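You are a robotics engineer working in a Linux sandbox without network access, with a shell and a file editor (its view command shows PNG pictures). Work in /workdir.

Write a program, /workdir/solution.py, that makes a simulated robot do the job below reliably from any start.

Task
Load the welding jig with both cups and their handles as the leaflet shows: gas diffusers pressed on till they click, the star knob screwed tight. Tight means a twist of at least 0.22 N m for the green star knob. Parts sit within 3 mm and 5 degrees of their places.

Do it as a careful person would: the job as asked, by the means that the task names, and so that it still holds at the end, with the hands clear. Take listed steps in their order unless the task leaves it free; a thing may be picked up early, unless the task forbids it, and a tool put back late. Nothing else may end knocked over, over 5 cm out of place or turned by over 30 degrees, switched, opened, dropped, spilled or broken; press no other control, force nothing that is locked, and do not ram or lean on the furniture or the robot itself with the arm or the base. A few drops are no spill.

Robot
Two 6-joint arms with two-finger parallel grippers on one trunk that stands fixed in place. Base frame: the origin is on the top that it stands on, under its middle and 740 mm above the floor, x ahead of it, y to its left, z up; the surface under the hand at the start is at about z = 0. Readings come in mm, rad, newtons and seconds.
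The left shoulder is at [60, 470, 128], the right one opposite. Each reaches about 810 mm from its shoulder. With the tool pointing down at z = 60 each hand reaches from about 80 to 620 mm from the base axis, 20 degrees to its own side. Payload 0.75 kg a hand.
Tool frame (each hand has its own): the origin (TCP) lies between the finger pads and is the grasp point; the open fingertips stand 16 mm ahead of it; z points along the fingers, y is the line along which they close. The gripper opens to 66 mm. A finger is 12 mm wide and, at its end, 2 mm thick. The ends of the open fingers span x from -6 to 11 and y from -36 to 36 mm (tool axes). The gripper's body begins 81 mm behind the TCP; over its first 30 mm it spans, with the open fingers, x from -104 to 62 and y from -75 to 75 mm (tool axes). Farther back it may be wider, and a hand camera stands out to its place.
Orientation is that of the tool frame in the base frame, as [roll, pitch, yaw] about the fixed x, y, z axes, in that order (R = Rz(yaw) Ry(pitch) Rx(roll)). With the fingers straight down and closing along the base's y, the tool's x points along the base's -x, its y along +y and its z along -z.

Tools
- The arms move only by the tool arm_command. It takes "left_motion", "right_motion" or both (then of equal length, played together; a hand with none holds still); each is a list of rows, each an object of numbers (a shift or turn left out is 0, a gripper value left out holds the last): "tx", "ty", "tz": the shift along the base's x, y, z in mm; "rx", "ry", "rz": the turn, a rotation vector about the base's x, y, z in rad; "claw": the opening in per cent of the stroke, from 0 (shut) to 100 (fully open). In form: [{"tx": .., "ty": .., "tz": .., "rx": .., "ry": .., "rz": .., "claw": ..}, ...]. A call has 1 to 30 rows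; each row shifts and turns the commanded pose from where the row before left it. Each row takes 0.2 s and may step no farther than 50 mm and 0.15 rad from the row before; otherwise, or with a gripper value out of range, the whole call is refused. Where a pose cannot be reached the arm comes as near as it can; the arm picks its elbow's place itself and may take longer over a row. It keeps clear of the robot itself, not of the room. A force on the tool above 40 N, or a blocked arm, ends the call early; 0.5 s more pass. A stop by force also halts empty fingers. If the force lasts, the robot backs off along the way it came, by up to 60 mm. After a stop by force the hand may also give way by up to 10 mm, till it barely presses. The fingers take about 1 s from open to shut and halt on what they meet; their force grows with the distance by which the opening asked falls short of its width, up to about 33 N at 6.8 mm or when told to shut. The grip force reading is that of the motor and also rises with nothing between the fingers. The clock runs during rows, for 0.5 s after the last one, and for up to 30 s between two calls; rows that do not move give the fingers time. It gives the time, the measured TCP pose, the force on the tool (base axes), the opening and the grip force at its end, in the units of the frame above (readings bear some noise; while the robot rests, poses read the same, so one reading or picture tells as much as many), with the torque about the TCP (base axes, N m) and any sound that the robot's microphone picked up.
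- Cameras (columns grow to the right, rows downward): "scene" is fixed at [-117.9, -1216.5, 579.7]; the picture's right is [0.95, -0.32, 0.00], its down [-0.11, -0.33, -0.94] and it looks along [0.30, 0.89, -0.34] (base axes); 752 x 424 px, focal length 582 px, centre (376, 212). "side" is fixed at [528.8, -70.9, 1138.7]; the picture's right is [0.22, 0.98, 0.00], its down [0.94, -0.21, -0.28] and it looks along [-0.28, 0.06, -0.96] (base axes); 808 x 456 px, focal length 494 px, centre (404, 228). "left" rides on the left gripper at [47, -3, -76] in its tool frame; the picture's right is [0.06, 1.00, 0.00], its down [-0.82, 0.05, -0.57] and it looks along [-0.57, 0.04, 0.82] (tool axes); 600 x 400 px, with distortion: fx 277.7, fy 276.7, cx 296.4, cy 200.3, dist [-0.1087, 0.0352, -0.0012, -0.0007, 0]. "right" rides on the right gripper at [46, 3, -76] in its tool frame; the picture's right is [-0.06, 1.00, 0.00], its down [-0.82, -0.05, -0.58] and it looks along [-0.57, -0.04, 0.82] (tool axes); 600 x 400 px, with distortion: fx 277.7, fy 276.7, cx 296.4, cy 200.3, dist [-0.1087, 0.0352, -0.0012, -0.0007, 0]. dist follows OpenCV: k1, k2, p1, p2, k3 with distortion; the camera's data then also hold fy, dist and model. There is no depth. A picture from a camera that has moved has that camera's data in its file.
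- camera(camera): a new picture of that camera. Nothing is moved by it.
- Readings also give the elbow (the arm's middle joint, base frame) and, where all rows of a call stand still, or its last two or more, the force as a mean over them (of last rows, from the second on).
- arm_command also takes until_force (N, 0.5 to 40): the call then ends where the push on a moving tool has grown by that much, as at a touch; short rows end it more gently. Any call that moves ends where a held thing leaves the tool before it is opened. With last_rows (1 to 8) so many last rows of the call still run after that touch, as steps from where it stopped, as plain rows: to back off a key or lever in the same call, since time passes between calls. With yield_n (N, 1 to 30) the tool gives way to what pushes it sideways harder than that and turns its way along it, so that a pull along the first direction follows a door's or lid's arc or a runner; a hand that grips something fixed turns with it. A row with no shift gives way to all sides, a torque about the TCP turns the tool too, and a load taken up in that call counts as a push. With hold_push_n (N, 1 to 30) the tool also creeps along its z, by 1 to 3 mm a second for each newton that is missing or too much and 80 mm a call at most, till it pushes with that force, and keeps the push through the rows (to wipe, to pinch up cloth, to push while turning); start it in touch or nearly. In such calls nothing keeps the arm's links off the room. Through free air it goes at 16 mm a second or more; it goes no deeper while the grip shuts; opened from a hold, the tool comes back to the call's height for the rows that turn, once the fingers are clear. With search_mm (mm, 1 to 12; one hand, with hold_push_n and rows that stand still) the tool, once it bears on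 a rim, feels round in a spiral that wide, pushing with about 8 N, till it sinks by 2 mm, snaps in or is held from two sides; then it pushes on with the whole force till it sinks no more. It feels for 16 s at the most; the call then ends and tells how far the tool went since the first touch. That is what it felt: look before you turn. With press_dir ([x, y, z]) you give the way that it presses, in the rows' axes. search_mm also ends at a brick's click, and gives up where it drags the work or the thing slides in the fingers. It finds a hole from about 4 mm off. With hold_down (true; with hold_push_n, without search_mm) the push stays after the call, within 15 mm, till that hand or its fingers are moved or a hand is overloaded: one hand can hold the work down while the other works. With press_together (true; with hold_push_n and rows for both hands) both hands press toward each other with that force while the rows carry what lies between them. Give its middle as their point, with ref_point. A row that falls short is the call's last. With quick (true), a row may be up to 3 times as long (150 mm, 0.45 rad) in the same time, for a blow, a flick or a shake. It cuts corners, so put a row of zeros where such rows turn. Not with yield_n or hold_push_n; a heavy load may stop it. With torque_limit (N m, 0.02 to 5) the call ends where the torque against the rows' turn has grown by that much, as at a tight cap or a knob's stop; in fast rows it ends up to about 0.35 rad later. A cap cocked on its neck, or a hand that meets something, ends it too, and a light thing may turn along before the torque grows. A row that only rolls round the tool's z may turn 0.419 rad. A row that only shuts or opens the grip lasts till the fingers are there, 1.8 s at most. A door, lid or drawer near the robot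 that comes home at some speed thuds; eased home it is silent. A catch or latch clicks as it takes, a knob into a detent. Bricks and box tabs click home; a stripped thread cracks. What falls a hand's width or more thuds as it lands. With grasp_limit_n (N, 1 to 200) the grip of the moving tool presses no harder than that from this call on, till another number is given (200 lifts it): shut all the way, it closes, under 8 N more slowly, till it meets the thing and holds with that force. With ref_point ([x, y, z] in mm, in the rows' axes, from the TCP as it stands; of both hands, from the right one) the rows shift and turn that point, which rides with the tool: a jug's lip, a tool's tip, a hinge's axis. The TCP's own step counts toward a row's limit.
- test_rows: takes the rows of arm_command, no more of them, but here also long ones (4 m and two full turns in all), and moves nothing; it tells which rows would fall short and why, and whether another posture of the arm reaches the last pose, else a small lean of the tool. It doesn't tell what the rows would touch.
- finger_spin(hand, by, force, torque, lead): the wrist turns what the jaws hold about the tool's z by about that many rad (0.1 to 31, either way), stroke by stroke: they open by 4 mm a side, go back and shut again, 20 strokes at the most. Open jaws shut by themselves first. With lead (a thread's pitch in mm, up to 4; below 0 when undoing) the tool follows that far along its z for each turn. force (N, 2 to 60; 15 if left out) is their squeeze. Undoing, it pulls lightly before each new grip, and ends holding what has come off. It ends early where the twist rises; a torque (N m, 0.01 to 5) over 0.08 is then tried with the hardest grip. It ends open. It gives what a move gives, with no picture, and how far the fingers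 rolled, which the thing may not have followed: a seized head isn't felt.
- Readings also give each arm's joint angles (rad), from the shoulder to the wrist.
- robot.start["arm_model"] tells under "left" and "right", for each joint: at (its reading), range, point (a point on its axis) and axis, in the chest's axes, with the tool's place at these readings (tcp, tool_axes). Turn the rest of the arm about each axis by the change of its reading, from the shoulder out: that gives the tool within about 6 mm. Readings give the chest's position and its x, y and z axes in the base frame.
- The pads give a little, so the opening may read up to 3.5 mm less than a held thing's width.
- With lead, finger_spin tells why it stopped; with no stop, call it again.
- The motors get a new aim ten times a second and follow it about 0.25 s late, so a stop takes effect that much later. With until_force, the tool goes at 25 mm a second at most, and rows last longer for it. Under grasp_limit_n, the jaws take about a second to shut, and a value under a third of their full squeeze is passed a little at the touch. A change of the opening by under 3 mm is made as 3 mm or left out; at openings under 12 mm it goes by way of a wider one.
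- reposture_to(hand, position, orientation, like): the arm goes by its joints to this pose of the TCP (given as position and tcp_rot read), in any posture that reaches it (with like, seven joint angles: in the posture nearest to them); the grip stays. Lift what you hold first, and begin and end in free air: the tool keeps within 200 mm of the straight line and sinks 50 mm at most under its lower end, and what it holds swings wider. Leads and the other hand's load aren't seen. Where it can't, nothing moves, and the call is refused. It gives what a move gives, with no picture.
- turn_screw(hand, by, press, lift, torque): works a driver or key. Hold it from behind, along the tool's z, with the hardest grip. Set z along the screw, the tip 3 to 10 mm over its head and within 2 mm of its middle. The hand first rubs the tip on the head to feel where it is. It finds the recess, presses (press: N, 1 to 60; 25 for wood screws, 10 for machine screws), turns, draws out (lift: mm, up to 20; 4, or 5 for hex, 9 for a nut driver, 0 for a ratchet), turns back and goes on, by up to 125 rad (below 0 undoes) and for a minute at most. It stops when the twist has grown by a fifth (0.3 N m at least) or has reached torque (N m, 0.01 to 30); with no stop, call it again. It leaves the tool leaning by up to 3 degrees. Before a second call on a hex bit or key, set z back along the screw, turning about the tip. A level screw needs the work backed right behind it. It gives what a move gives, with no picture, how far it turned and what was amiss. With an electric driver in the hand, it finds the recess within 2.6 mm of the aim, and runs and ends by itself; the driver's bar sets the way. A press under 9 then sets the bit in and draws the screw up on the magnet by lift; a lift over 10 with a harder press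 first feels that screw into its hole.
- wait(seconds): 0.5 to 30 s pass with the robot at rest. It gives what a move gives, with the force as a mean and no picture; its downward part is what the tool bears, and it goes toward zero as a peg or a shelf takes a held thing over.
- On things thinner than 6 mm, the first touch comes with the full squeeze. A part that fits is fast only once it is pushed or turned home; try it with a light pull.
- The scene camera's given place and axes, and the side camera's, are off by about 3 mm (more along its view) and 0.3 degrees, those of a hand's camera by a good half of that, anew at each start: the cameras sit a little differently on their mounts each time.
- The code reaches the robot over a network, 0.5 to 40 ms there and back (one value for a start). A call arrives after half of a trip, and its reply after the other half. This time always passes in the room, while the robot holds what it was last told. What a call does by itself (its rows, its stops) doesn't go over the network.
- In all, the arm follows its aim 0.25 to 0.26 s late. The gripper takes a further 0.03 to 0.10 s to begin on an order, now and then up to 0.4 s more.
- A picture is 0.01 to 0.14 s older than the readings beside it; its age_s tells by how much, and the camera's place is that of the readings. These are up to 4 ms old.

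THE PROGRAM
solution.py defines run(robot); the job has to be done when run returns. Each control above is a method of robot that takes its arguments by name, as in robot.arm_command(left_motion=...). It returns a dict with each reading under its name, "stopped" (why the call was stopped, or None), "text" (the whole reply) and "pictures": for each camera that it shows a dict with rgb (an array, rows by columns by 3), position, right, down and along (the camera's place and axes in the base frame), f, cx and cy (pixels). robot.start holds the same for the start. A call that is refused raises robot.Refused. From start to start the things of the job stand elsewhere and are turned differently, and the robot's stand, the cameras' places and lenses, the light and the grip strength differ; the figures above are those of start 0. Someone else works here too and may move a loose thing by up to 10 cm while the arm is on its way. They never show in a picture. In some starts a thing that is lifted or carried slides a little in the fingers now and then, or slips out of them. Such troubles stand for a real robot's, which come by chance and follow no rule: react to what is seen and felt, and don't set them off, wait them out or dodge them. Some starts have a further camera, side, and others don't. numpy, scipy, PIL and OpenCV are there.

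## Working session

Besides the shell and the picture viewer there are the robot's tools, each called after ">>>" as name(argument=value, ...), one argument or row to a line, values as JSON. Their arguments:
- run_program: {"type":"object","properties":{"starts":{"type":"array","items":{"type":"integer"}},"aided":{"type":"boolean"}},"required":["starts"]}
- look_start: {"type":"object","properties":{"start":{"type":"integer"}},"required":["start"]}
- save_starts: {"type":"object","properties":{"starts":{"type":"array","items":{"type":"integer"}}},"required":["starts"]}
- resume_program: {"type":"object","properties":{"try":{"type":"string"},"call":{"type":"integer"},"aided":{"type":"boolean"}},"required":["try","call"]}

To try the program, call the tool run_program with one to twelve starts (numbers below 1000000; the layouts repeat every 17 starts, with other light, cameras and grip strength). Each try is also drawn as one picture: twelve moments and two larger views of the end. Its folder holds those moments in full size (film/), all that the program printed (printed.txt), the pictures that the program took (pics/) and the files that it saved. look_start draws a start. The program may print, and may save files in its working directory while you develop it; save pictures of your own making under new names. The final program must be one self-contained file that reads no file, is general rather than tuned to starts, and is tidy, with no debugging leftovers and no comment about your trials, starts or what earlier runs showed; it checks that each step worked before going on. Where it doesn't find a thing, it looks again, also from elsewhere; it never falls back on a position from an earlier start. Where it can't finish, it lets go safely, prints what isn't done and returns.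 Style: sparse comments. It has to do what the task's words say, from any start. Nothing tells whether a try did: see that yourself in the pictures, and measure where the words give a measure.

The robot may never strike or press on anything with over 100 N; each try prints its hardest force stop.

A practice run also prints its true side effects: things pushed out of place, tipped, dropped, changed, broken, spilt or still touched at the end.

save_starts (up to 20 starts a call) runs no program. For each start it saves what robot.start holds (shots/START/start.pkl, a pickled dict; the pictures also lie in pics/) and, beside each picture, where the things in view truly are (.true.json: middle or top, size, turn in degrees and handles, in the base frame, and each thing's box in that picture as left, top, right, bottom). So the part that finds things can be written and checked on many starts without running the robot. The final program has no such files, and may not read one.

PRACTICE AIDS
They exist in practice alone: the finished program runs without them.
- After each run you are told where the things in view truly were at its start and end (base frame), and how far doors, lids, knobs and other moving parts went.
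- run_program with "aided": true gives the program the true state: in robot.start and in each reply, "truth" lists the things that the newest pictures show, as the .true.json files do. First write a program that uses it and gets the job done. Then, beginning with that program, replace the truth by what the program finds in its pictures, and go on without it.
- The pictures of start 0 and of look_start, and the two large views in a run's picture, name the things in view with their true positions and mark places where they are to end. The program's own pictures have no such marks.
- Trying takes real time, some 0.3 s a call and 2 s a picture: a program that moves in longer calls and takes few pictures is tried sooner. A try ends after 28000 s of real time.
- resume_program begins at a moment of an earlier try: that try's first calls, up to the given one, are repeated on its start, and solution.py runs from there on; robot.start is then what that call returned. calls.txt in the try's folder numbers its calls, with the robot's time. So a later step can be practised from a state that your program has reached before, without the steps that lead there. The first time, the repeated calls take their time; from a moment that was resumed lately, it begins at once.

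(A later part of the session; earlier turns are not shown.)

```bash
cd /workdir && cat src/f_arm.py src/g_bench.py
```

```text
# ---------------------------------------------------------------- the arms

HOVER = 70.0


class Trouble(Exception):
    """A step did not work out."""


class Shifted(Trouble):
    """A part is not as planned, but it is known where it is."""


def joint_lag(q):
    """How far each joint rests beyond its command after moving forward (row 0) or backward (row 1)."""
    upper, fore = np.sin(q[1] + 0.2), np.sin(q[1] + q[2])
    return np.array([[-2.6, 0.5 + 5 * upper, -0.5, -2.3, -4, -2.6],
                     [2.6, 22 * upper + 21 * fore, 3.5 + 12 * fore, 2.3, 4, 2.6]]) / 1000


def row(step):
    return dict(zip(("tx", "ty", "tz", "rx", "ry", "rz"), step.tolist()))


class Arm:
    """One arm, steered in the jig's frame. It learns its own errors from pictures of the jig."""

    # joint zeros, base shift and turn, camera mount shift and turn, sag of shoulder and elbow
    DOUBT = np.array([0.005, 0.03, 0.03, 0.05, 0.05, 0.05, 25, 25, 8, 0.002, 0.002, 0.06,
                      1.2, 1.2, 2, 0.003, 0.003, 0.003, 0.004, 0.004])
    STIFFNESS = np.array([43, 265, 227, 78, 37, 10.4]) * 1000
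    DRIFT_GAIN = np.array([0.3, 0.3, 0.5, 0.25, 0.25, 0.2])
    SCATTER = np.array([0.35, 0.35, 0.35, 0.0018, 0.0018, 0.0018])

    def __init__(self, robot, name):
        self.robot, self.name = robot, name
        self.side = 1 if name == "left" else -1
        start = robot.start
        self.shoulder = np.round(np.add(start["chest position"], start["arm_model"][name]["point"][1]))
        self.sounds = ""
        self.note(start)
        self.command = self.read
        self.given_mount = inv(self.read) @ View(start["pictures"][name]).pose
        self.rough_base = np.eye(4)
        self.errors = np.zeros(len(self.DOUBT))
        self.covariance = np.diag(self.DOUBT ** 2)
        self.sightings = []
        self.trim = np.eye(4)
        self.drift = np.zeros(6)
        self.load = 0.0
        self.gain, self.level = np.ones(3, np.float32), 85.0

    # ---- state

    def note(self, reply):
        self.reply = reply
        self.read = shift(*reply[self.name + "_position"])
        self.read[:3, :3] = Rotation.from_euler("xyz", reply[self.name + "_tcp_rot"]).as_matrix()
        self.q = inverse(self.shoulder, self.read)
        if self.q is None:
            self.q = np.delete(reply[self.name + "_joint angles"], 2) * [-self.side, 1, 1, -self.side, 1, -self.side]
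        self.opening = reply[self.name + "_finger_gap"]
        self.twist = -self.read[:3, 2] @ reply[self.name + "_torque"]
        self.sounds += str(reply.get("heard", ""))

    def base(self, errors=None):
        return from_twist((self.errors if errors is None else errors)[6:12]) @ self.rough_base

    def mount(self, errors=None):
        return self.given_mount @ from_twist((self.errors if errors is None else errors)[12:18])

    @staticmethod
    def joint_errors(q, errors):
        fore = np.sin(q[1] + q[2])
        return errors[:6] + [0, errors[18] * (np.sin(q[1] + 0.2) + fore), errors[19] * fore, 0, 0, 0]

    def model(self, q, errors=None):
        errors = self.errors if errors is None else errors
        return self.base(errors) @ forward(self.shoulder, q + self.joint_errors(q, errors))

    @property
    def pose(self):
        return self.model(self.q) @ self.trim

    @property
    def clicked(self):
        return "snap" in self.sounds or "click" in self.sounds

    @property
    def foot(self):
        return apply(self.base(), self.shoulder)

    def joints_for(self, T):
        q = inverse(self.shoulder, inv(self.base()) @ T @ inv(self.trim))
        return None if q is None else q - self.joint_errors(q - self.errors[:6], self.errors)

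    def ease(self, T):
        """How far (rad) the nearest joint stays from its limit at tool pose T; below 0 if out of reach."""
        q = self.joints_for(T)
        if q is None:
            return -1.0
        return min((q - [-2.9, -1.7, 0.5, -2.0, 0.25, -2.98]).min(), ([2.9, 1.19, 3.0, 2.0, 2.15, 2.98] - q).min())

    # ---- self-calibration

    def look(self):
        view = View(self.robot.camera(camera=self.name)["pictures"][self.name])
        view.rgb *= self.gain
        view.level = self.level
        view.screens = [(finger_screen(self.opening), inv(self.mount()))]
        view.pose = self.pose @ self.mount()
        return view

    def sighting_error(self, q, seen, errors):
        """q is None for a sighting of the fingers."""
        camera = self.mount(errors) if q is None else self.model(q, errors) @ self.mount(errors)
        return to_twist(inv(camera @ seen))

    def sighting_slope(self, q, seen):
        now = self.sighting_error(q, seen, self.errors)
        steps = np.diag(self.DOUBT * 1e-3)
        return now, np.array([self.sighting_error(q, seen, self.errors + s) - now for s in steps]).T / np.diag(steps)

    def scatter(self, q):
        return respread(self.model(q), self.SCATTER)

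    def jig_spread(self):
        _, J = self.sighting_slope(self.q, inv(self.model(self.q) @ self.mount()))
        S = 1.5 * self.scatter(self.q)
        return np.linalg.cholesky(J @ self.covariance @ J.T + S @ S.T + 1e-10 * np.eye(6))

    def learn(self, q, fit):
        """Takes in a fit of the jig at joint angles q, or of the fingers (q is None)."""
        S = np.diag([0.3, 0.3, 0.3, 0.002, 0.002, 0.002]) if q is None else self.scatter(q)
        weight = np.linalg.solve(np.eye(6) + fit.info @ S @ S.T, fit.info)
        self.sightings.append([q, fit.pose, weight, None])
        early = len(self.sightings) <= 12
        for _ in range(2 if early else 1):
            for sighting in self.sightings if early else self.sightings[-1:]:
                error, J = self.sighting_slope(*sighting[:2])
                sighting[3] = J.T @ sighting[2] @ np.c_[J, J @ self.errors - error]
            total = sum(sighting[3] for sighting in self.sightings)
            self.covariance = inv(total[:, :-1] + np.diag(self.DOUBT ** -2.0))
            self.errors = self.covariance @ total[:, -1]

    # ---- motion

    def call(self, tool, **arguments):
        try:
            self.note(getattr(self.robot, tool)(**arguments))
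        except self.robot.Refused as refusal:
            raise Trouble(f"the {self.name} arm refused: {refusal}") from None
        return self.reply

    def anchor(self):
        """Makes the commanded pose known exactly. Only in free air."""
        angles = Rotation.from_matrix(self.read[:3, :3]).as_euler("xyz")
        command = shift(z=4) @ self.read
        with contextlib.suppress(Trouble):
            self.call("reposture_to", hand=self.name, position=command[:3, 3].tolist(), orientation=angles.tolist(),
                      like=self.reply[self.name + "_joint angles"])
            self.command, self.drift = command, np.zeros(6)

    def rows_to(self, commands):
        rows = []
        for last, command in zip([self.command, *commands], commands):
            step = gap(last, command)
            count = int(max(norm(step[:3]) / 49, norm(step[3:]) / 0.148)) + 1
            rows += [row(step / count) for _ in range(count)]
        return rows

    def play(self, commands, opening=None, **options):
        """Sends commanded poses (as the robot reads them) row by row."""
        rows = self.rows_to(commands)
        if opening is not None:
            rows[0]["claw"] = float(np.clip(100 * opening / STROKE, 0, 100))
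        for first in range(0, len(rows), 30):
            reply = self.call("arm_command", **{self.name + "_motion": rows[first:first + 30]}, **options)
            if reply["stopped"] or "out of reach" in reply["text"]:
                self.command = self.command_for(self.q, 0)
                raise Trouble(f"the {self.name} arm stopped: {reply['stopped'] or 'out of reach'}")
        self.command = commands[-1]

    def command_for(self, q, way):
        """The command that brings the joints to rest at q, each moving its way (1, -1, or 0 to stay)."""
        forth, back = joint_lag(q)
        sag = -self.load * jacobian(q, PAD)[2] / self.STIFFNESS if self.load else 0
        return moved(forward(self.shoulder, q - sag - (forth + back) / 2 - way * (forth - back) / 2), -self.drift)

    def follow(self, path, free=True, **options):
        """Moves through joint positions, leading each joint by its friction, and eases off at the end."""
        at, way, commands = self.q.copy(), np.zeros(6), []
        for q in path:
            moving = np.abs(q - at) > 0.0005
            at, way = np.where(moving, q, at), np.where(moving, np.sign(q - at), way)
            commands.append(self.command_for(q, way))
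        self.play(commands + commands[-1:] * 2 + [self.command_for(path[-1], 0)], **options)
        if free:
            most = np.array([2, 2, 4, 0.006, 0.006, 0.006])
            self.drift += np.clip(gap(forward(self.shoulder, path[-1]), self.read), -most, most) * self.DRIFT_GAIN

    def glide(self, poses, **options):
        path = [self.joints_for(T) for T in poses]
        if any(q is None for q in path):
            raise Trouble(f"the {self.name} arm cannot reach")
        self.follow(path, **options)

    def line(self, T, step=25.0, **options):
        self.glide(between(self.pose, T, step), **options)

    def grip(self, opening, **options):
        self.play([self.command], opening, **options)

    def roll(self, angle, advance=0.0, **options):
        """Turns the hand about its own axis; tells whether it got all the way."""
        count, axis = int(abs(angle) / 0.41) + 1, self.command[:3, 2]
        rows = [row(np.r_[axis * advance, axis * angle] / count)] * count
        stopped = self.call("arm_command", **{self.name + "_motion": rows}, **options)["stopped"]
        self.command = self.command_for(self.q, 0) if stopped else self.command @ shift(z=advance) @ turn(z=angle)
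        return not stopped

    def allows(self, T, opening):
        """Whether the controller lets the hand come this near to the robot's own body."""
        trunk, hover = self.base()[:2, 3], T @ shift(z=-HOVER)
        to_foot, to_trunk = self.foot[:2] - T[:2, 3], trunk - T[:2, 3]
        if norm(to_foot) > 205 and min(norm(to_trunk), norm(trunk - apply(hover, -HAND * UP)[:2])) > 135:
            return True
        nearer = min(to_foot, to_trunk, key=norm)
        heading, _, _, _, _, roll = self.polar(T)
        path = [self.joints_for(P) for P in (self.from_polar(heading, 300, 220, roll=roll), hover,
                                             shift(*(2 * nearer / norm(nearer))) @ T)]
        if any(q is None for q in path):
            return False
        way = [self.command] + [self.command_for(q, 0) for q in [(self.q + path[0]) / 2, *path]]
        rows = [dict(row(gap(A, B)), claw=100 * opening / STROKE) for A, B in zip(way, way[1:])]
        try:
            return "body" not in self.robot.test_rows(**{self.name + "_motion": rows})["text"]
        except self.robot.Refused:
            return False

    def settle(self, T, point, tolerance, tries=4):
        """Nudges until point (tool frame) is where tool pose T puts it."""
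        for _ in range(tries):
            error = gap(self.pose @ shift(*point), T @ shift(*point))
            dbg('nudge', error)
            if norm(error[:2]) < tolerance and abs(error[2]) < 1.2 and norm(error[3:]) < 0.02:
                return
            self.glide([T])

    def polar(self, T):
        """Heading, radius and height about the shoulder, two leans, and the roll of the hand."""
        x, y, _ = T[:3, 3] - self.foot
        heading = np.arctan2(y, x)
        local = turn(z=-heading) @ T
        axis = np.cross(-UP, local[:3, 2])
        lean = axis / (norm(axis) + 1e-12) * np.arccos(np.clip(-local[2, 2], -1, 1))
        roll = -yaw_of(turn(*-lean) @ local @ DOWN.T)
        q = self.joints_for(T)
        near = roll if q is None else q[5]
        return np.array([heading, np.hypot(x, y), T[2, 3], lean[0], lean[1], near + wrap(roll - near)])

    def from_polar(self, heading, radius, z, sideways=0.0, inward=0.0, roll=0.0):
        return (shift(*self.foot[:2]) @ turn(z=heading) @ shift(radius, 0, z)
                @ turn(sideways, inward) @ turn(z=-roll) @ DOWN)

    def within_reach(self, polar):
        """The pose at these polar values, with the hand leaning as far as it must for the arm to reach."""
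        for lean in np.r_[np.arange(0, 0.9, 0.05), -np.arange(0.05, 0.9, 0.05)]:
            T = self.from_polar(*(polar - [0, 0, 0, 0, lean, 0]))
            if self.ease(T) > -0.03:
                return T
        return None

    def arc(self, start, end, height):
        """Poses from start up to the height, round the shoulder, and down to end."""
        a, d = self.polar(start), self.polar(end)
        b, c = a.copy(), d.copy()
        b[2], c[2] = max(a[2], height), max(d[2], height)
        poses = []
        for first, last in (a, b), (b, c), (c, d):
            way = last - first
            length = norm([way[0] * max(first[1], last[1]), way[1], way[2]])
            count = np.ceil(max(length / 40, norm([way[0] - way[5], way[3], way[4]]) / 0.13, abs(way[0]) / 0.15))
            poses += [self.within_reach(first + way * k / count) for k in range(1, int(count) + 1)]
        return [T for T in poses[:-1] if T is not None] + [end]


def from_above(view, z, xs, ys, screens=()):
    """The picture laid onto the level plane at height z, and where that plane shows."""
    X, Y = np.meshgrid(xs, ys, indexing="ij")
    P = apply(inv(view.pose), np.stack([X, Y, np.full(X.shape, z)], -1))
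    return view.sample(view.project(P)), view.shows(P.reshape(-1, 3), screens=screens).reshape(X.shape)


def balance(arm, view):
    """Sets the camera's white balance and brightness by the bench top."""
    colours = cv2.GaussianBlur(view.rgb[:130], (0, 0), 2).reshape(-1, 3)
    a, b = chroma(colours)
    brown = colours[(a + b > 0.22) & (a + b < 0.8)]
    if len(brown) > 2000:
        a, b = np.median(chroma(brown), axis=1)
        change = np.exp([BENCH_CHROMA[0] - a, 0, b - BENCH_CHROMA[1]]).astype(np.float32)
        arm.gain, view.rgb = arm.gain * change, view.rgb * change
        arm.level = view.level = float(np.median(brown))


def best_rectangle(light, xs, ys, pattern, yaws):
    """Pose at which a pattern, given as a function of its own x and y, best matches a map of the bench."""
    X, Y = np.meshgrid(*[np.arange(-55, 56) * (xs[1] - xs[0])] * 2, indexing="ij")
    found = []
    for yaw in np.radians(yaws):
        weights = pattern(X * np.cos(yaw) + Y * np.sin(yaw), Y * np.cos(yaw) - X * np.sin(yaw))
        score = cv2.filter2D(np.float32(light), -1, np.float32(weights), borderType=cv2.BORDER_CONSTANT)
        i, j = np.unravel_index(score.argmax(), score.shape)
        found.append((score[i, j], xs[i], ys[j], yaw))
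    _, x, y, yaw = max(found)
    return shift(x, y) @ turn(z=yaw)


def spot_plate(view):
    def pattern(x, y):
        return 2.0 * ((abs(x) < 65) & (abs(y) < 145)) - ((abs(x) < 95) & (abs(y) < 175))

    xs, ys = np.arange(-50, 600, 5.0), np.arange(-450, 450, 5.0)
    colours, seen = from_above(view, PLATE_TOP, xs, ys)
    return best_rectangle((likeness("plate", colours, view.level) - 0.5) * seen, xs, ys, pattern, range(-90, 90, 4))


def spot_leaflet(views):
    def pattern(x, y):
        return 2.0 * ((abs(x - 15) < 15) & (abs(y) < 210)) - ((abs(x) < 30) & (abs(y) < 250))

    xs, ys = np.arange(70, 600, 5.0), np.arange(-550, 550, 5.0)
    paper, count = 0, 0.1
    for view in views:
        colours, seen = from_above(view, 0, xs, ys, [(JIG, inv(view.pose))])
        paper, count = paper + (likeness("paper", colours, view.level) - 0.4) * seen, count + seen
    return best_rectangle(paper / count, xs, ys, pattern, range(-30, 31))


def silhouette(view, patches):
    """How much of each pixel the patches cover, in a window round them; and the window's corner."""
    outlines = [view.project(apply(inv(view.pose), corners)) for corners in patches]
    low, high = np.vstack(outlines).min(0), np.vstack(outlines).max(0)
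    margin = 2 + 0.15 * (high - low).min()
    corner = np.floor(low - margin).astype(int)
    size = np.ceil(high + margin).astype(int) - corner
    fine = np.zeros(3 * np.minimum(size, 700)[::-1], np.float32)
    for outline in outlines:
        cv2.fillConvexPoly(fine, cv2.convexHull(np.round(3 * (outline - corner) + 1).astype(np.int32)), 1)
    return cv2.resize(fine, None, fx=1 / 3, fy=1 / 3, interpolation=cv2.INTER_AREA), corner


def level_spread(kind, pose, spread):
    """A spread given in the world's axes about the part's centre, as it shows in the part's frame."""
    return respread(inv(pose) @ shift(*kind.centre(pose)), spread)


class Finder:
    """Looks for parts in one picture by their colours and outlines, passing over the things already known."""

    def __init__(self, view, things):
        self.view, self.screens = view, [(shape, inv(view.pose) @ pose) for shape, pose in things if shape is not PLATE]
        uv = np.mgrid[1.5:view.size[0]:4, 1.5:view.size[1]:4].T
        ground = apply(inv(view.pose), view.on_level(uv, 0))
        free = view.shows(ground, 0, self.screens) & (norm(ground, axis=1) < 750)
        masks = free, free & view.shows(ground, 0, [(PLATE, inv(view.pose))])
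        self.free, self.off_plate = (cv2.resize(np.float32(m.reshape(uv.shape[:2])), tuple(view.size)) for m in masks)
        self.colours = cv2.GaussianBlur(view.rgb, (0, 0), 0.7)
        self.tones = {}

    def field(self, tone):
        return self.off_plate if tone == "grey" else self.free

    def tone(self, tone):
        if tone not in self.tones:
            self.tones[tone] = np.float32(likeness(tone, self.colours, self.view.level) * self.field(tone))
        return self.tones[tone]

    def overlap(self, kind, pose, reach):
        """How well the part's silhouette covers its tone, at best within reach (mm) of pose; and the pose there."""
        view, (patches, middle) = self.view, kind.patches(pose)
        seen = apply(inv(view.pose), middle)
        if not view.shows(seen[None], 0, self.screens)[0]:
            return 0.0, pose
        mask, corner = silhouette(view, patches)
        slack, rim = int(reach * view.focal[0] / seen[2]) + 1, 2 * int(1.5 + 0.11 * min(mask.shape)) + 1

        def summed(image, weights):
            size = np.array(mask.shape[::-1]) + 2 * slack
            window = cv2.warpAffine(image, np.c_[np.eye(2), slack - corner], tuple(size))
            return cv2.matchTemplate(window, weights, cv2.TM_CCORR)

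        tone = self.tone(kind.tone)
        both, area = summed(tone, mask), summed(self.field(kind.tone), mask)
        around = summed(tone, cv2.dilate(mask, cv2.getStructuringElement(cv2.MORPH_ELLIPSE, (rim, rim))))
        score = np.where(area > 0.65 * mask.sum(), both / (area + around - both + 1), 0)
        step = np.array(cv2.minMaxLoc(score)[3]) - slack
        return score.max(), shift(*(view.on_level(view.project(seen) + step, middle[2])[0] - middle)) @ pose

    def blobs(self, kind):
        """Pixels in the middle of patches that have the kind's tone and about its size."""
        mask = cv2.morphologyEx(np.uint8(self.tone(kind.tone) > 0.45), cv2.MORPH_CLOSE, np.ones((5, 5)))
        _, _, stats, centres = cv2.connectedComponentsWithStats(mask)
        depths = apply(inv(self.view.pose), self.view.on_level(centres, kind.height / 2))[:, 2]
        for (u, v, width, height, area), centre, depth in zip(stats[1:], centres[1:], depths[1:]):
            span = max(width, height) * depth / self.view.focal[0] / max(2 * kind.radius, kind.height)
            around = np.s_[max(v - 9, 0):v + height + 9, max(u - 9, 0):u + width + 9]
            on_bench = kind.tone != "grey" or self.tone("bench")[around].sum() > 0.2 * self.off_plate[around].sum()
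            if 0.25 < span < 2.5 and area > 25 and on_bench:
                yield centre

    def sightings(self, kind, stands):
        """Whatever looks like the kind, resting in one of these stands on the bench or on the jig's plate."""
        for uv in self.blobs(kind):
            on_plate = PLATE.distance(self.view.on_level(uv, PLATE_TOP + 10) * [1, 1, 0.3])[0] < 0
            tried = []
            for stand in shift(z=PLATE_TOP * on_plate) @ np.array(stands):
                middle = kind.patches(stand)[1]
                guess = shift(*(self.view.on_level(uv, middle[2])[0] - middle)) @ stand
                tried.append(self.overlap(kind, guess, 0.35 * kind.radius + 2))
            overlap, pose = max(tried, key=lambda pair: pair[0])
            if overlap > 0.3:
                yield self.identify(kind, pose)

    def identify(self, kind, pose):
        turns = range(8 if kind is BLOCK and kind.tilt(pose) < 0.1 else 1)
        return max((self.sharpen(kind, pose @ turn(z=k * np.pi / 4)) for k in turns), key=self.merit)

    def sharpen(self, kind, pose):
        distance, centre = norm(gap(self.view.pose, pose)[:3]), shift(*kind.centre(pose))
        if kind.mirrors(pose):
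            turned = (centre @ turn(z=a) @ inv(centre) @ pose for a in np.linspace(-0.2, 0.2, 9))
            overlap, pose = max((self.overlap(kind, guess, 8) for guess in turned), key=lambda pair: pair[0])
            return Part(kind, pose, overlap ** 2, distance)
        spread = level_spread(kind, pose, [2.5, 2.5, 0.5, 1e-4, 1e-4, 0.15])
        fit = Fit(self.view, kind.shape, inv(self.view.pose) @ pose, spread, self.screens, tries=100)
        pose = self.view.pose @ fit.pose
        return Part(kind, pose, fit.support * self.overlap(kind, pose, 0)[0], distance)

    def probe(self, points, screens=()):
        """The colours at those world points that show."""
        P = apply(inv(self.view.pose), points)
        uv = self.view.project(P[self.view.shows(P, screens=screens)]).round().astype(int)
        return self.colours[uv[:, 1], uv[:, 0]][self.free[uv[:, 1], uv[:, 0]] > 0.5]

    def merit(self, part):
        """The part's quality, raised where its openings look dark and lowered where they do not."""
        merit, eye = part.quality, (inv(part.pose) @ self.view.pose)[:3, 3]
        for middle, normal, way in np.reshape(part.kind.mouths, (-1, 3, 3)):
            inside, beside = (self.probe(apply(part.pose, middle + np.outer(k, way))) for k in ([-0.3, 0, 0.3], [-1, 1]))
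            if (eye - middle) @ normal > 0.4 * norm(eye - middle) and len(inside) and len(beside):
                merit += 0.5 * np.clip(np.log((beside.mean() + 8) / (inside.mean() + 8)) - 0.15, -0.3, 0.6)
        return merit


def has_handle(finders, pose):
    """Whether the cup at this pose is a finished mug."""
    strip = [(r, y, 53) for r in (32, 37, 42, 47) for y in (-2, 2)]
    best = 0.0
    for spin in CUP.spins:
        grey = []
        for finder in finders:
            points, back = apply(pose @ spin, strip), inv(finder.view.pose)
            points = points[~PLATE.hides(finder.view.pose[:3, 3], points, 3.0, far=9.0)]
            grey += list(likeness("grey", finder.probe(points, [(CUP.shape, back @ pose)]), finder.view.level))
        best = max(best, sum(grey) / (len(grey) + 2))
    return best > 0.6


def gather(finders, kind, stands):
    """Things of one kind over several pictures, the surest first."""
    seen = [part for finder in finders for part in finder.sightings(kind, stands) if part.quality > 0.3]
    things = []
    for part in sorted(seen, key=lambda part: part.distance / part.quality ** 2):
        same = [t for t in things if norm(kind.centre(t.pose) - kind.centre(part.pose)) < 0.04 * part.distance]
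        if same:
            same[0].quality += 0.3 * (part.quality - 0.3)
        else:
            things.append(part)
    return sorted(things, key=lambda part: -part.quality)


def likeliest(finders, part):
    """The part as it most likely rests, judged from close pictures taken from several sides."""
    kind, guesses, found = part.kind, [], []
    place = shift(*kind.centre(part.pose)[:2], PLATE_TOP * (apply(part.pose, kind.shape.corners)[:, 2].min() > 8))
    for stand in kind.stands + kind.falls:
        pose = place @ stand
        weights, poses = zip(*(finder.overlap(kind, pose, 20) for finder in finders))
        pose[:3, 3] = np.average(np.array(poses)[:, :3, 3], 0, np.square(weights) + 1e-6)
        guesses.append((sum(finder.overlap(kind, pose, 2)[0] for finder in finders), pose))
    for _, pose in sorted(guesses, key=lambda pair: -pair[0])[:24]:
        parts = [finder.sharpen(kind, pose) for finder in finders]
        found.append((sum(map(Finder.merit, finders, parts)), max(parts, key=lambda part: part.quality)))
    dbg('likeliest', kind.name, len(finders), [(round(float(m), 2), round(float(p.quality), 2), *p.pose[2, :3].round(1), *p.pose[:2, 2].round(1)) for m, p in sorted(found, key=lambda pair: -pair[0])])
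    return max(found, key=lambda pair: pair[0])[1]
```

```bash
cd /workdir && cat src/h_plan.py; cat dev/logwrap.py dev/build.sh
```

```text
# ---------------------------------------------------------------- planning

class Room:
    """Obstacles as a cloud of points."""

    def __init__(self, things):
        self.points = np.vstack([apply(T, shape.skin(4.0 if np.ptp(shape.corners) < 300 else 10.0))
                                 for shape, T in things])

    def clearance(self, shape, T, floor=0.0, enough=20.0):
        near = norm(self.points - T[:3, 3], axis=1) < norm(shape.corners, axis=1).max() + enough
        P = apply(inv(T), self.points[near & (self.points[:, 2] > floor)])
        least = enough
        for solid in shape.solids:
            near = P[norm(P - solid.centre, axis=1) < solid.radius + least]
            if len(near):
                least = min(least, solid.distance(near).min())
        return least

    def hand_room(self, T, opening):
        """Clearance of the hand at T and on its ways there: along its fingers, and from above."""
        hand = hand_shape(round(opening))
        heights = apply(T, hand.corners)[:, 2]
        least = heights[hand.corners[:, 2] < TIP[2] - 1].min() - 4 if heights.min() > 1.2 else 0.0
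        for back, up in (0, 0), (25, 0), (55, 0), (0, 20), (0, 45), (HOVER, 35):
            if least > 0:
                least = min(least, self.clearance(hand, shift(z=up) @ T @ shift(z=-back), heights.min() - 0.5))
        return least


class Grasp:
    """A way to hold a part; pose is the tool's pose in the part's frame, slant the hand's best lean from upright."""

    def __init__(self, hold, lean, flip, short=0.0):
        point, direction, self.width = hold
        self.pose = (shift(*point) @ turn(z=direction + np.pi / 2 + flip) @ turn(y=lean) @ DOWN
                     @ shift(*-PAD) @ shift(z=-short))
        self.opening = min(STROKE, self.width + 14)
        self.cost, self.slant = short / 4, 0.0

    def fits(self, opening):
        return max(self.width - 6, 0.2) < opening < self.width + 4


@functools.lru_cache(None)
def grasps_of(kind, seating):
    flips = (0, np.pi) if kind.period else (0,)
    if not seating:
        return [Grasp(hold, lean, flip, short) for hold in kind.holds for lean in np.radians(range(-180, 180, 10))
                for flip in flips for short in (0, 4)]
    if kind is not HANDLE:
        return [Grasp(kind.holds[0], np.radians(lean), flip) for lean in sorted(range(-40, 41, 10), key=abs)
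                for flip in flips]
    # The handle is taken lying and seated on end, so the hand leans half of that turn. It is pinched
    # just clear of its upper bend, and best with the camera above it.
    grasps = []
    for lean, flip in itertools.product(np.radians([-50, -45, -40, -35, 35, 40, 45, 50]), flips):
        grasp = Grasp(kind.holds[0], lean, flip)
        grasp.slant = 0.75
        grasp.pose = shift(y=15 * (abs(lean) - grasp.slant) * np.sign(grasp.pose[1, 2])) @ grasp.pose
        grasp.cost = 1.5 * (grasp.pose[2, 0] > 0)
        grasps.append(grasp)
    return grasps


Move = collections.namedtuple("Move", "cost arm grasp part source target seating")
NO_MOVE = Move(np.inf, *[None] * 6)


def cheapest(moves):
    return min(moves, key=lambda move: move.cost, default=NO_MOVE)


class Planner:
    """Finds how to take one part to a seat, if need be by way of a free spot on the bench."""

    def __init__(self, arms, room, part, seats):
        self.arms, self.room, self.part, self.kind = arms, room, part, part.kind
        self.seats = [shift(z=self.kind.rest) @ seat for seat in seats]

    def stance(self, arm, grasp, poses, rise=30, bound=np.inf):
        """Of the equivalent poses of the part, the one that the arm reaches best with this grasp, and its cost."""
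        poses, ranked = np.vstack([pose @ np.array(self.kind.spins) for pose in poses]), []
        for pose, T in zip(poses, poses @ grasp.pose):
            lean = 2 * abs(np.pi - tilt_of(T) - grasp.slant) + 8 * abs(T[2, 1])
            if T[2, 2] < -0.4 and abs(T[2, 1]) < 0.4 and lean < bound and arm.ease(T) > 0:
                ease = min(arm.ease(P) for P in (T, shift(z=rise) @ T, T @ shift(z=-HOVER)))
                if ease > 0:
                    ranked.append((lean + 3 * ramp(ease, 0.25, 0) + 0.15 * abs(arm.joints_for(T)[5]), len(ranked), pose))
        best = np.inf, None
        for cost, _, pose in sorted(ranked):
            if cost >= bound:
                break
            clear = self.room.hand_room(pose @ grasp.pose, grasp.opening)
            cost += 5 * ramp(clear, 14, 3)
            if clear > 3 and cost < bound and arm.allows(pose @ grasp.pose, grasp.opening):
                best, bound = (cost, pose), cost
        return best

    @functools.lru_cache(None)
    def taking(self, arm, grasp):
        return self.stance(arm, grasp, [self.part.pose])

    @functools.lru_cache(None)
    def seating(self, arm, grasp):
        return self.stance(arm, grasp, self.seats, max(self.kind.touch, self.kind.detour[1]) - self.kind.rest + 15)

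    def direct(self):
        best = NO_MOVE
        for grasp, arm in itertools.product(grasps_of(self.kind, True), self.arms):
            if self.kind.tilt(self.part.pose) < 0.3 and grasp.cost + self.taking(arm, grasp)[0] < best.cost:
                (first, source), (second, target) = self.taking(arm, grasp), self.seating(arm, grasp)
                best = cheapest([best, Move(grasp.cost + first + second, arm, grasp, self.part, source, target, True)])
        return best

    def ways(self, arm, seating):
        end = self.seating if seating else self.taking
        ways = [(grasp.cost + end(arm, grasp)[0], grasp) for grasp in grasps_of(self.kind, seating)]
        return sorted((way for way in ways if way[0] < np.inf), key=lambda way: way[0])

    def leg(self, arm, ways, pose, bound):
        """The cheapest of these ways that also works with the part at pose."""
        best = np.inf, None, None
        for cost, grasp in ways:
            if cost < bound:
                more, stance = self.stance(arm, grasp, [pose], bound=bound - cost)
                if cost + more < bound:
                    best, bound = (cost + more, grasp, stance), cost + more
        return best

    def free_spots(self, arms):
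        left, right = (arm.foot[:2] for arm in self.arms)
        ahead = (left - right)[::-1] * [1, -1] / norm(left - right)
        spots = np.array([right + t * (left - right) + d * ahead for t in np.linspace(0, 1, 95) for d in range(0, 420, 8)])
        clear = cKDTree(self.room.points[:, :2]).query(spots)[0] - self.kind.radius
        reach = np.array([norm(spots - arm.foot[:2], axis=1) for arm in arms])
        cost = (ramp(reach, 380, 700).sum(0) * 4 + ramp(reach, 280, 150).sum(0) * 3 + 3 * ramp(clear, 70, 10)
                + norm(spots - self.part.pose[:2, 3], axis=1) / 1000)
        chosen = []
        for k in np.argsort(cost):
            if len(chosen) < 8 and clear[k] > 13 and all(norm(spots[k] - spot) > 45 for spot in chosen):
                chosen.append(spots[k])
        return chosen

    def relay(self, bound=np.inf):
        """The first of two moves, after which the part lies better for one of the arms."""
        best, extra = NO_MOVE, 3.0
        for first, second in itertools.product(self.arms, repeat=2):
            takes, gives = self.ways(first, False), self.ways(second, True)
            for spot in self.free_spots({first, second}) if takes and gives else ():
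                for stand in self.kind.stands[::2]:
                    if extra + takes[0][0] + gives[0][0] + 1 < bound:
                        pose = shift(*spot) @ stand
                        onward = extra + self.leg(second, gives, pose, bound - extra - takes[0][0])[0]
                        cost, grasp, target = self.leg(first, takes, pose, min(bound, 99) - onward)
                        if cost + onward < bound:
                            bound = cost + onward
                            best = Move(bound, first, grasp, self.part, self.taking(first, grasp)[1], target, False)
        return best

    def shunt(self):
        """A move to any free spot that leaves the part upright, or at least nearer to it."""
        best, tilt = NO_MOVE, self.kind.tilt(self.part.pose)
        stands = self.kind.stands[::2] + [fall for fall in self.kind.falls[::2] if self.kind.tilt(fall) < tilt - 0.5]
        for arm in self.arms:
            takes = self.ways(arm, False)
            for spot, stand in itertools.product(self.free_spots([arm]), stands):
                cost, grasp, target = self.leg(arm, takes, shift(*spot) @ stand, best.cost)
                if cost < best.cost:
                    best = Move(cost, arm, grasp, self.part, self.taking(arm, grasp)[1], target, False)
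        return best




import pickle, time, traceback
class Log:
    def __init__(s,robot):
        s.r=robot; s.start=robot.start; s.Refused=robot.Refused; s.log=[('start',{},s.slim(robot.start))]; s.notes=[]
    def slim(s,r):
        d={k:v for k,v in r.items() if k!='pictures'}
        d['pictures']={c:{k:v for k,v in p.items() if k!='rgb'} for c,p in r.get('pictures',{}).items()}
        return d
    def __getattr__(s,name):
        def call(**kw):
            t=time.time(); r=getattr(s.r,name)(**kw); d=s.slim(r); d['wall']=time.time()-t; d['cpu']=time.process_time()
            d['stack']=[f.name for f in traceback.extract_stack()[4:-1]]; s.log.append((name,kw,d)); return r
        return call
_run=run
def dbg(tag,*a,**k):
    LOG.notes.append((len(LOG.log)-1,tag,a,k))
def run(robot):
    global LOG
    np.set_printoptions(precision=2,suppress=True,linewidth=200)
    LOG=Log(robot)
    try: _run(LOG)
    finally:
        pickle.dump(LOG.log,open('log.pkl','wb')); pickle.dump(LOG.notes,open('notes.pkl','wb'))
#!/bin/bash
cd /workdir; cat src/[a-y]_*.py "$@" dev/logwrap.py > solution.py; python3 -m py_compile solution.py
```

```bash
cd /workdir && cat src/i_job.py
```

```text
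# ---------------------------------------------------------------- the job

# heading, radius and height of the hand about the left shoulder
SURVEY = (0.1, 200, 290), (-0.65, 200, 290), (-1.35, 200, 290), (-1.35, 390, 280), (-0.95, 430, 270), \
         (-0.5, 400, 280), (-0.05, 390, 280)


class Job:
    def __init__(self, robot):
        self.robot = robot
        self.arms = [Arm(robot, name) for name in ("left", "right")]
        self.parts, self.scenery = [], []
        self.held = None
        self.tight = False

    # ---- surroundings

    def things(self, without=None):
        """(shape, pose) of all that is known to stand on the bench."""
        trunk = np.mean([arm.base()[:2, 3] for arm in self.arms], axis=0)
        things = [(JIG, np.eye(4)), (TRUNK, shift(*trunk)), *((ARM_FOOT, shift(*arm.foot[:2])) for arm in self.arms)]
        return things + self.scenery + [(part.kind.shape, part.pose) for part in self.parts if part is not without]

    def screens(self, view, without=None):
        return [(part.kind.shape, inv(view.pose) @ part.pose) for part in self.parts if part is not without]

    def finder(self, view, without=None):
        return Finder(view, [(shape, inv(view.pose) @ pose) for shape, pose in self.things(without)])

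    def missing(self, kind):
        return len(kind.seats) - sum(part.kind is kind for part in self.parts)

    def open_seats(self, kind):
        taken = [part.pose for part in self.parts if part.kind is kind and part.seated]
        return [seat for seat in kind.seats if all(norm(gap(seat, pose)[:2]) > 30 for pose in taken)]

    def nearest_arm(self, point):
        return min(self.arms, key=lambda arm: norm(arm.foot[:2] - point[:2]))

    # ---- moving about

    def travel(self, arm, goal, opening=None):
        """Goes to the goal over the top of everything."""
        room, start = Room(self.things(self.held)), arm.pose
        bodies = [(hand_shape(round(max(arm.opening, opening or 0))), np.eye(4))]
        bodies += [(self.held.kind.shape, self.held.in_hand)] if self.held else []
        hang = max(T[2, 3] - apply(T @ at, shape.corners)[:, 2].min() for shape, at in bodies for T in (start, goal))
        for height in np.arange(85, 330, 20) + hang:
            path = arm.arc(start, goal, height)
            crossing = [T for T in path if T[2, 3] > height - 1]
            if all(room.clearance(shape, T @ at) > 17 for T in crossing for shape, at in bodies):
                break
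        arm.glide(path, opening=opening)

    def park(self, arm):
        arm.trim = np.eye(4)
        spot = arm.from_polar(0.0, 210, 290)
        if norm(gap(arm.pose, spot)[:3]) > 30:
            self.travel(arm, spot)

    def make_way(self, arm):
        for other in self.arms:
            if other is not arm:
                self.park(other)

    # ---- looking

    def look(self, arm):
        """A picture whose pose is made exact by the jig, where that shows."""
        arm.trim = np.eye(4)
        view = arm.look()
        if self.held:
            self.held.pose = arm.pose @ self.held.in_hand
        fit = Fit(view, JIG, inv(view.pose), arm.jig_spread(), self.screens(view), tries=600)
        dbg('jig', arm.name, fit.support, fit.length, to_twist(inv(arm.pose) @ inv(fit.pose) @ inv(arm.mount())))
        if fit.support > 0.75 and fit.length > 150:
            arm.learn(arm.q, fit)
            view.pose = inv(fit.pose)
            arm.trim = inv(arm.model(arm.q)) @ view.pose @ inv(arm.mount())
        dbg('view', view.pose, arm.gain, arm.level, arm.mount(), arm.opening, arm.base())
        return view

    def calibrate(self, arm):
        view = arm.look()
        balance(arm, view)
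        arm.rough_base = inv(spot_plate(view))
        view = self.look(arm)
        view.screens = []
        fingers = Fit(view, finger_shape(arm.opening, "any"), inv(arm.mount()), [1.5, 1.5, 2, 0.002, 0.002, 0.002])
        if fingers.support > 0.6:
            arm.learn(None, fingers)
        heading, radius = arm.polar(shift(0, arm.side * 110) @ DOWN)[:2]
        for z, inward, roll in (200, 0, 0), (200, 0, 1.3), (190, 0, -1.3), (150, -0.5, 0):
            goal = arm.within_reach(np.array([heading, radius + 80 * inward, z, 0, inward, roll * arm.side]))
            arm.glide(arm.arc(arm.pose, goal, 200))
            self.look(arm)
        arm.glide(arm.arc(arm.pose, arm.from_polar(0.0, 210, 290), 200))

    def survey(self, roll=0.0):
        views = []
        for arm in self.arms:
            self.make_way(arm)
            self.park(arm)
            for heading, radius, z in SURVEY:
                goal = arm.within_reach(np.array([heading * arm.side, radius, z, 0, 0, roll * arm.side]))
                arm.glide(arm.arc(arm.pose, goal, 0), opening=STROKE)
                views.append(self.look(arm))
                dbg('survey')
        return views

    def take_stock(self, views):
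        """Adds those parts to the known ones that were missing and show in these pictures."""
        finders = [self.finder(view) for view in views]
        for kind in filter(self.missing, LEAFLET_ORDER):
            for part in gather(finders, kind, kind.stands):
                dbg('seen', kind.name, part.quality, part.pose)
                if kind is CUP and has_handle(finders, part.pose):
                    self.scenery.append((MUG, part.pose))
                elif self.missing(kind) and part.quality > 0.42:
                    self.parts.append(part)

    def search(self, point):
        """Looks for what is missing, first round the point and then all over the bench."""
        arm, views = self.nearest_arm(point), []
        self.make_way(arm)
        heading, radius = arm.polar(shift(*point[:2]) @ DOWN)[:2]
        for roll in 0, 1.5, -1.5:
            goal = arm.within_reach(np.array([heading, np.clip(radius - 30, 200, 500), 230, 0, 0, roll]))
            self.travel(arm, goal, STROKE)
            views.append(self.look(arm))
            self.take_stock(views)
            if not any(map(self.missing, LEAFLET_ORDER)):
                return
        self.take_stock(views + self.survey())

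    def refit(self, view, part, pose, spread):
        fit = Fit(view, part.kind.shape, inv(view.pose) @ pose, spread, self.screens(view, part))
        dbg('fit', part.kind.name, fit.support, fit.length, fit.pose, gap(pose, view.pose @ fit.pose), fit.score)
        return fit

    def look_in_hand(self, arm):
        """Measures how the part sits in the fingers; tells whether it was found there."""
        part, view, best = self.held, self.look(arm), None
        firm, loose = [1, 0.4, 1, 0.02, 0.04, 0.03], [3, 0.4, 3, 0.02, 0.16, 0.03]
        for slide, spread in [(0, firm)] + [(slide, loose) for slide in range(0, 31, 5)]:
            pose = shift(z=-slide) @ arm.pose @ part.in_hand
            fit = self.refit(view, part, pose, respread(inv(pose) @ arm.pose @ shift(*PAD), spread))
            merit = fit.support + 0.15 * (spread is firm)
            if best is None or merit > best[0]:
                best = merit, fit
            if best[0] > 0.9:
                break
        fit = best[1]
        dbg('inhand', part.kind.name, fit.support, gap(part.in_hand, arm.mount() @ fit.pose), arm.opening)
        if fit.support > 0.4:
            part.pose, part.in_hand = view.pose @ fit.pose, arm.mount() @ fit.pose
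        return fit.support > 0.4

    def check_hold(self, move):
        found = self.look_in_hand(move.arm)
        slip = to_twist(shift(*-PAD) @ move.part.in_hand @ move.grasp.pose @ shift(*PAD))
        if not found or norm(slip[:3]) > 7 or norm(slip[3:]) > 0.2:
            raise Trouble(f"the {move.part.kind.name} has slid in the fingers")

    # ---- taking a part and putting it down

    def pick(self, move):
        arm, part, grasp, kind = move.arm, move.part, move.grasp, move.part.kind
        self.travel(arm, move.source @ grasp.pose @ shift(z=-HOVER), grasp.opening)
        view = self.look(arm)
        finder = Finder(view, self.screens(view, part))
        guess = finder.overlap(kind, move.source, 12)[1]
        fits = [self.refit(view, part, pose, [3, 3, 2.5, 0.004, 0.004, 0.1 if kind.period else 1e-4])
                for pose in (move.source, guess)]
        fit = max(fits, key=lambda fit: fit.score)
        part.pose = view.pose @ fit.pose
        dbg('hover', finder.overlap(kind, part.pose, 0)[0], finder.slot_shade(part.pose))
        if fit.support < 0.55 or kind is BLOCK and finder.slot_shade(part.pose) < -0.1:
            raise Trouble(f"the {kind.name} does not lie as it did")
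        T = part.pose @ grasp.pose
        arm.line(shift(z=1.5) @ T, step=15)
        arm.settle(T, PAD, 1.2)
        arm.grip(0)
        dbg('grip', part.kind.name, arm.opening, gap(arm.pose, T))
        if not grasp.fits(arm.opening):
            raise Trouble(f"the {kind.name} is not between the fingers")
        part.in_hand = inv(arm.pose) @ part.pose
        part.in_hand[1, 3] -= apply(part.in_hand @ grasp.pose, PAD)[1]
        self.held = part
        arm.line(shift(z=25) @ arm.pose, step=12)
        self.check_hold(move)

    def set_down(self, arm, pose):
        part = self.held
        if norm(gap(pose, arm.pose @ part.in_hand)[:2]) > 15:
            self.travel(arm, shift(z=15) @ pose @ inv(part.in_hand))
            self.look_in_hand(arm)
        arm.line(shift(z=-1.5) @ pose @ inv(part.in_hand), step=4, free=False)
        part.pose = pose

    def let_go(self, move):
        arm = move.arm
        arm.grip(move.grasp.opening)
        self.held = None
        if move.seating and move.part.kind is HANDLE:
            arm.line(shift(*(-18 * arm.pose[:2, 2])) @ arm.pose, step=4)
        arm.line(arm.pose @ shift(z=5 - HOVER), step=15)

    # ---- seating it

    def insert(self, move):
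        arm, part, kind = move.arm, move.part, move.part.kind
        seat = shift(z=-kind.rest) @ move.target

        def tool(height):
            return shift(z=height) @ seat @ inv(part.in_hand)

        def height():
            return (arm.pose @ part.in_hand)[2, 3] - seat[2, 3]

        def sink(aim, enough):
            arm.line(tool(aim), step=4, free=False)
            for radius in 0.8, 1.5, 2.2:
                dbg('sink', aim, gap(seat, arm.pose @ part.in_hand))
                if height() < enough:
                    break
                arm.glide([shift(*xyz) @ tool(aim) for xyz in circle(radius, 0, count=8)] + [tool(aim)], free=False)
            return height() < enough

        aside = shift(*seat[:3, 0] * kind.detour[0])
        self.travel(arm, aside @ tool(max(kind.touch + 15, kind.detour[1] + 10)))
        self.check_hold(move)
        arm.sounds = ""
        arm.line(aside @ tool(kind.touch + 5), step=8)
        for _ in range(3):
            self.check_hold(move)
            arm.settle(tool(kind.touch + 3), part.in_hand[:3, 3], 0.7)
            dbg('over', gap(seat, arm.pose @ part.in_hand))
            if sink(kind.touch - 5.5, kind.touch - 3):
                sink(kind.rest - 1.5, kind.rest + 2.5)
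                self.look_in_hand(arm)
                dbg('down', gap(seat, arm.pose @ part.in_hand))
                if height() < kind.touch - 3:
                    break
            arm.line(shift(z=kind.touch + 6 - height()) @ arm.pose, step=4)
        else:
            raise Trouble(f"the {kind.name} does not go onto its seat")
        part.pose = seat
        if kind is DIFFUSER:
            self.press_home(move)

    def press_home(self, move):
        """Grips the diffuser above its shoulder and pushes, ever harder, until it snaps."""
        arm = move.arm
        T = shift(z=SHOULDER - apply(move.grasp.pose, TIP)[2]) @ move.target @ move.grasp.pose
        arm.grip(move.grasp.width + 6)
        self.held = None
        arm.line(shift(z=3) @ T, step=8)
        arm.settle(shift(z=2) @ T, PAD, 1.0)
        arm.grip(0)
        for push in range(8, 33, 4):
            if arm.clicked:
                break
            arm.load = -push
            arm.glide([shift(z=gap(T, arm.pose)[2]) @ T], free=False)
            dbg('press', push, gap(T, arm.pose), arm.reply[arm.name + '_ft_force'], arm.opening, arm.sounds)
        arm.load = 0
        arm.follow([arm.q], free=False)

    def check_seat(self, arm, part):
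        view, kind = self.look(arm), part.kind
        fit = self.refit(view, part, shift(z=kind.rest * (kind is KNOB)) @ part.pose, [1.5, 1.5, 3, 0.04, 0.04, 0.04])
        dbg('check', kind.name, fit.support, gap(part.pose, view.pose @ fit.pose))
        if fit.support < 0.4:
            raise Trouble(f"the {kind.name} is not in its seat")
        if kind is DIFFUSER and not arm.clicked:
            raise Trouble("the gas diffuser has not clicked")
        part.seated = True

    def tighten(self):
        knob = next(part for part in self.parts if part.kind is KNOB)
        arm = self.nearest_arm(np.zeros(2))
        self.make_way(arm)
        grips = [knob.pose @ spin @ shift(z=26) @ DOWN for spin in KNOB.spins]
        T = min((T for T in grips if arm.ease(shift(z=40) @ T) > 0), key=lambda T: arm.joints_for(T)[5])
        stroke = (2.9 - arm.joints_for(T)[5]) // KNOB.period * KNOB.period
        advance, height = stroke / (2 * np.pi) * THREAD_PITCH, KNOB.rest
        self.travel(arm, shift(z=40) @ T, 56)
        arm.line(shift(z=height) @ T, step=10)
        for _ in range(14):
            arm.settle(shift(z=max(height, 0)) @ T, np.zeros(3), 1.0)
            start = arm.q[5]
            arm.grip(0)
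            whole = arm.roll(stroke, advance, torque_limit=0.2)
            dbg('stroke', whole, arm.q[5], arm.twist, arm.opening, height)
            while (not whole or arm.twist > 0.2) and arm.twist < TIGHT and arm.q[5] < 2.85 and arm.opening > 35:
                arm.roll(0.1)
                dbg('twist', arm.q[5], arm.twist, arm.opening)
            self.tight = arm.twist >= TIGHT
            height -= advance * (arm.q[5] - start) / stroke
            arm.grip(56)
            if self.tight:
                break
            arm.roll(start - arm.q[5])
        arm.line(shift(z=45) @ arm.pose, step=10)
        self.look(arm)

    # ---- the whole of it

    def carry_out(self, move):
        arm, part = move.arm, move.part
        dbg('move', part.kind.name, arm.name, move.cost, move.seating, move.grasp.pose, move.source, move.target)
        self.make_way(arm)
        try:
            self.pick(move)
            if move.seating:
                self.insert(move)
            else:
                self.set_down(arm, move.target)
            self.let_go(move)
            if move.seating:
                self.check_seat(arm, part)
        except Trouble as trouble:
            print(trouble)
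            dbg('trouble', str(trouble))
            self.recover(move)

    def recover(self, move):
        arm, part = move.arm, move.part
        arm.load = 0
        if self.held and move.grasp.fits(arm.opening):
            self.set_down(arm, move.source)
        self.held = None
        self.parts.remove(part)
        point = apply(arm.pose, PAD)
        arm.grip(move.grasp.opening)
        if point[2] < 100 and arm.ease(arm.pose @ shift(z=-50)) > 0:
            arm.line(arm.pose @ shift(z=-50), step=15)
        arm.anchor()
        self.search(point)

    def next_move(self, kind):
        planners = [Planner(self.arms, Room(self.things(part)), part, self.open_seats(kind))
                    for part in self.parts if part.kind is kind and not part.seated]
        move = cheapest(planner.direct() for planner in planners)
        if move.cost > 6:
            move = cheapest([move, *(planner.relay(move.cost) for planner in planners)])
        return move

    def load(self, kind):
        for _ in range(6 * len(kind.seats)):
            move = self.next_move(kind)
            if move.cost == np.inf:
                break
            self.carry_out(move)
            if not self.open_seats(kind):
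                return
        raise Trouble(f"found no way to seat the {kind.name}")

    def work(self):
        for arm in self.arms:
            arm.anchor()
            arm.glide(arm.arc(arm.pose, shift(255, arm.side * 250, 280) @ turn(z=-arm.side * np.pi / 2) @ DOWN, 0))
        for arm in self.arms:
            self.calibrate(arm)
        views = self.survey()
        self.scenery.append((LEAFLET, spot_leaflet(views)))
        self.take_stock(views)
        if any(map(self.missing, LEAFLET_ORDER)):
            self.take_stock(views + self.survey(1.5))
        for kind in LEAFLET_ORDER:
            self.load(kind)
        self.tighten()


def run(robot):
    job = Job(robot)
    try:
        job.work()
    except Trouble as trouble:
        print(trouble)
    for arm in job.arms:
        job.park(arm)
    robot.camera(camera='scene')
```

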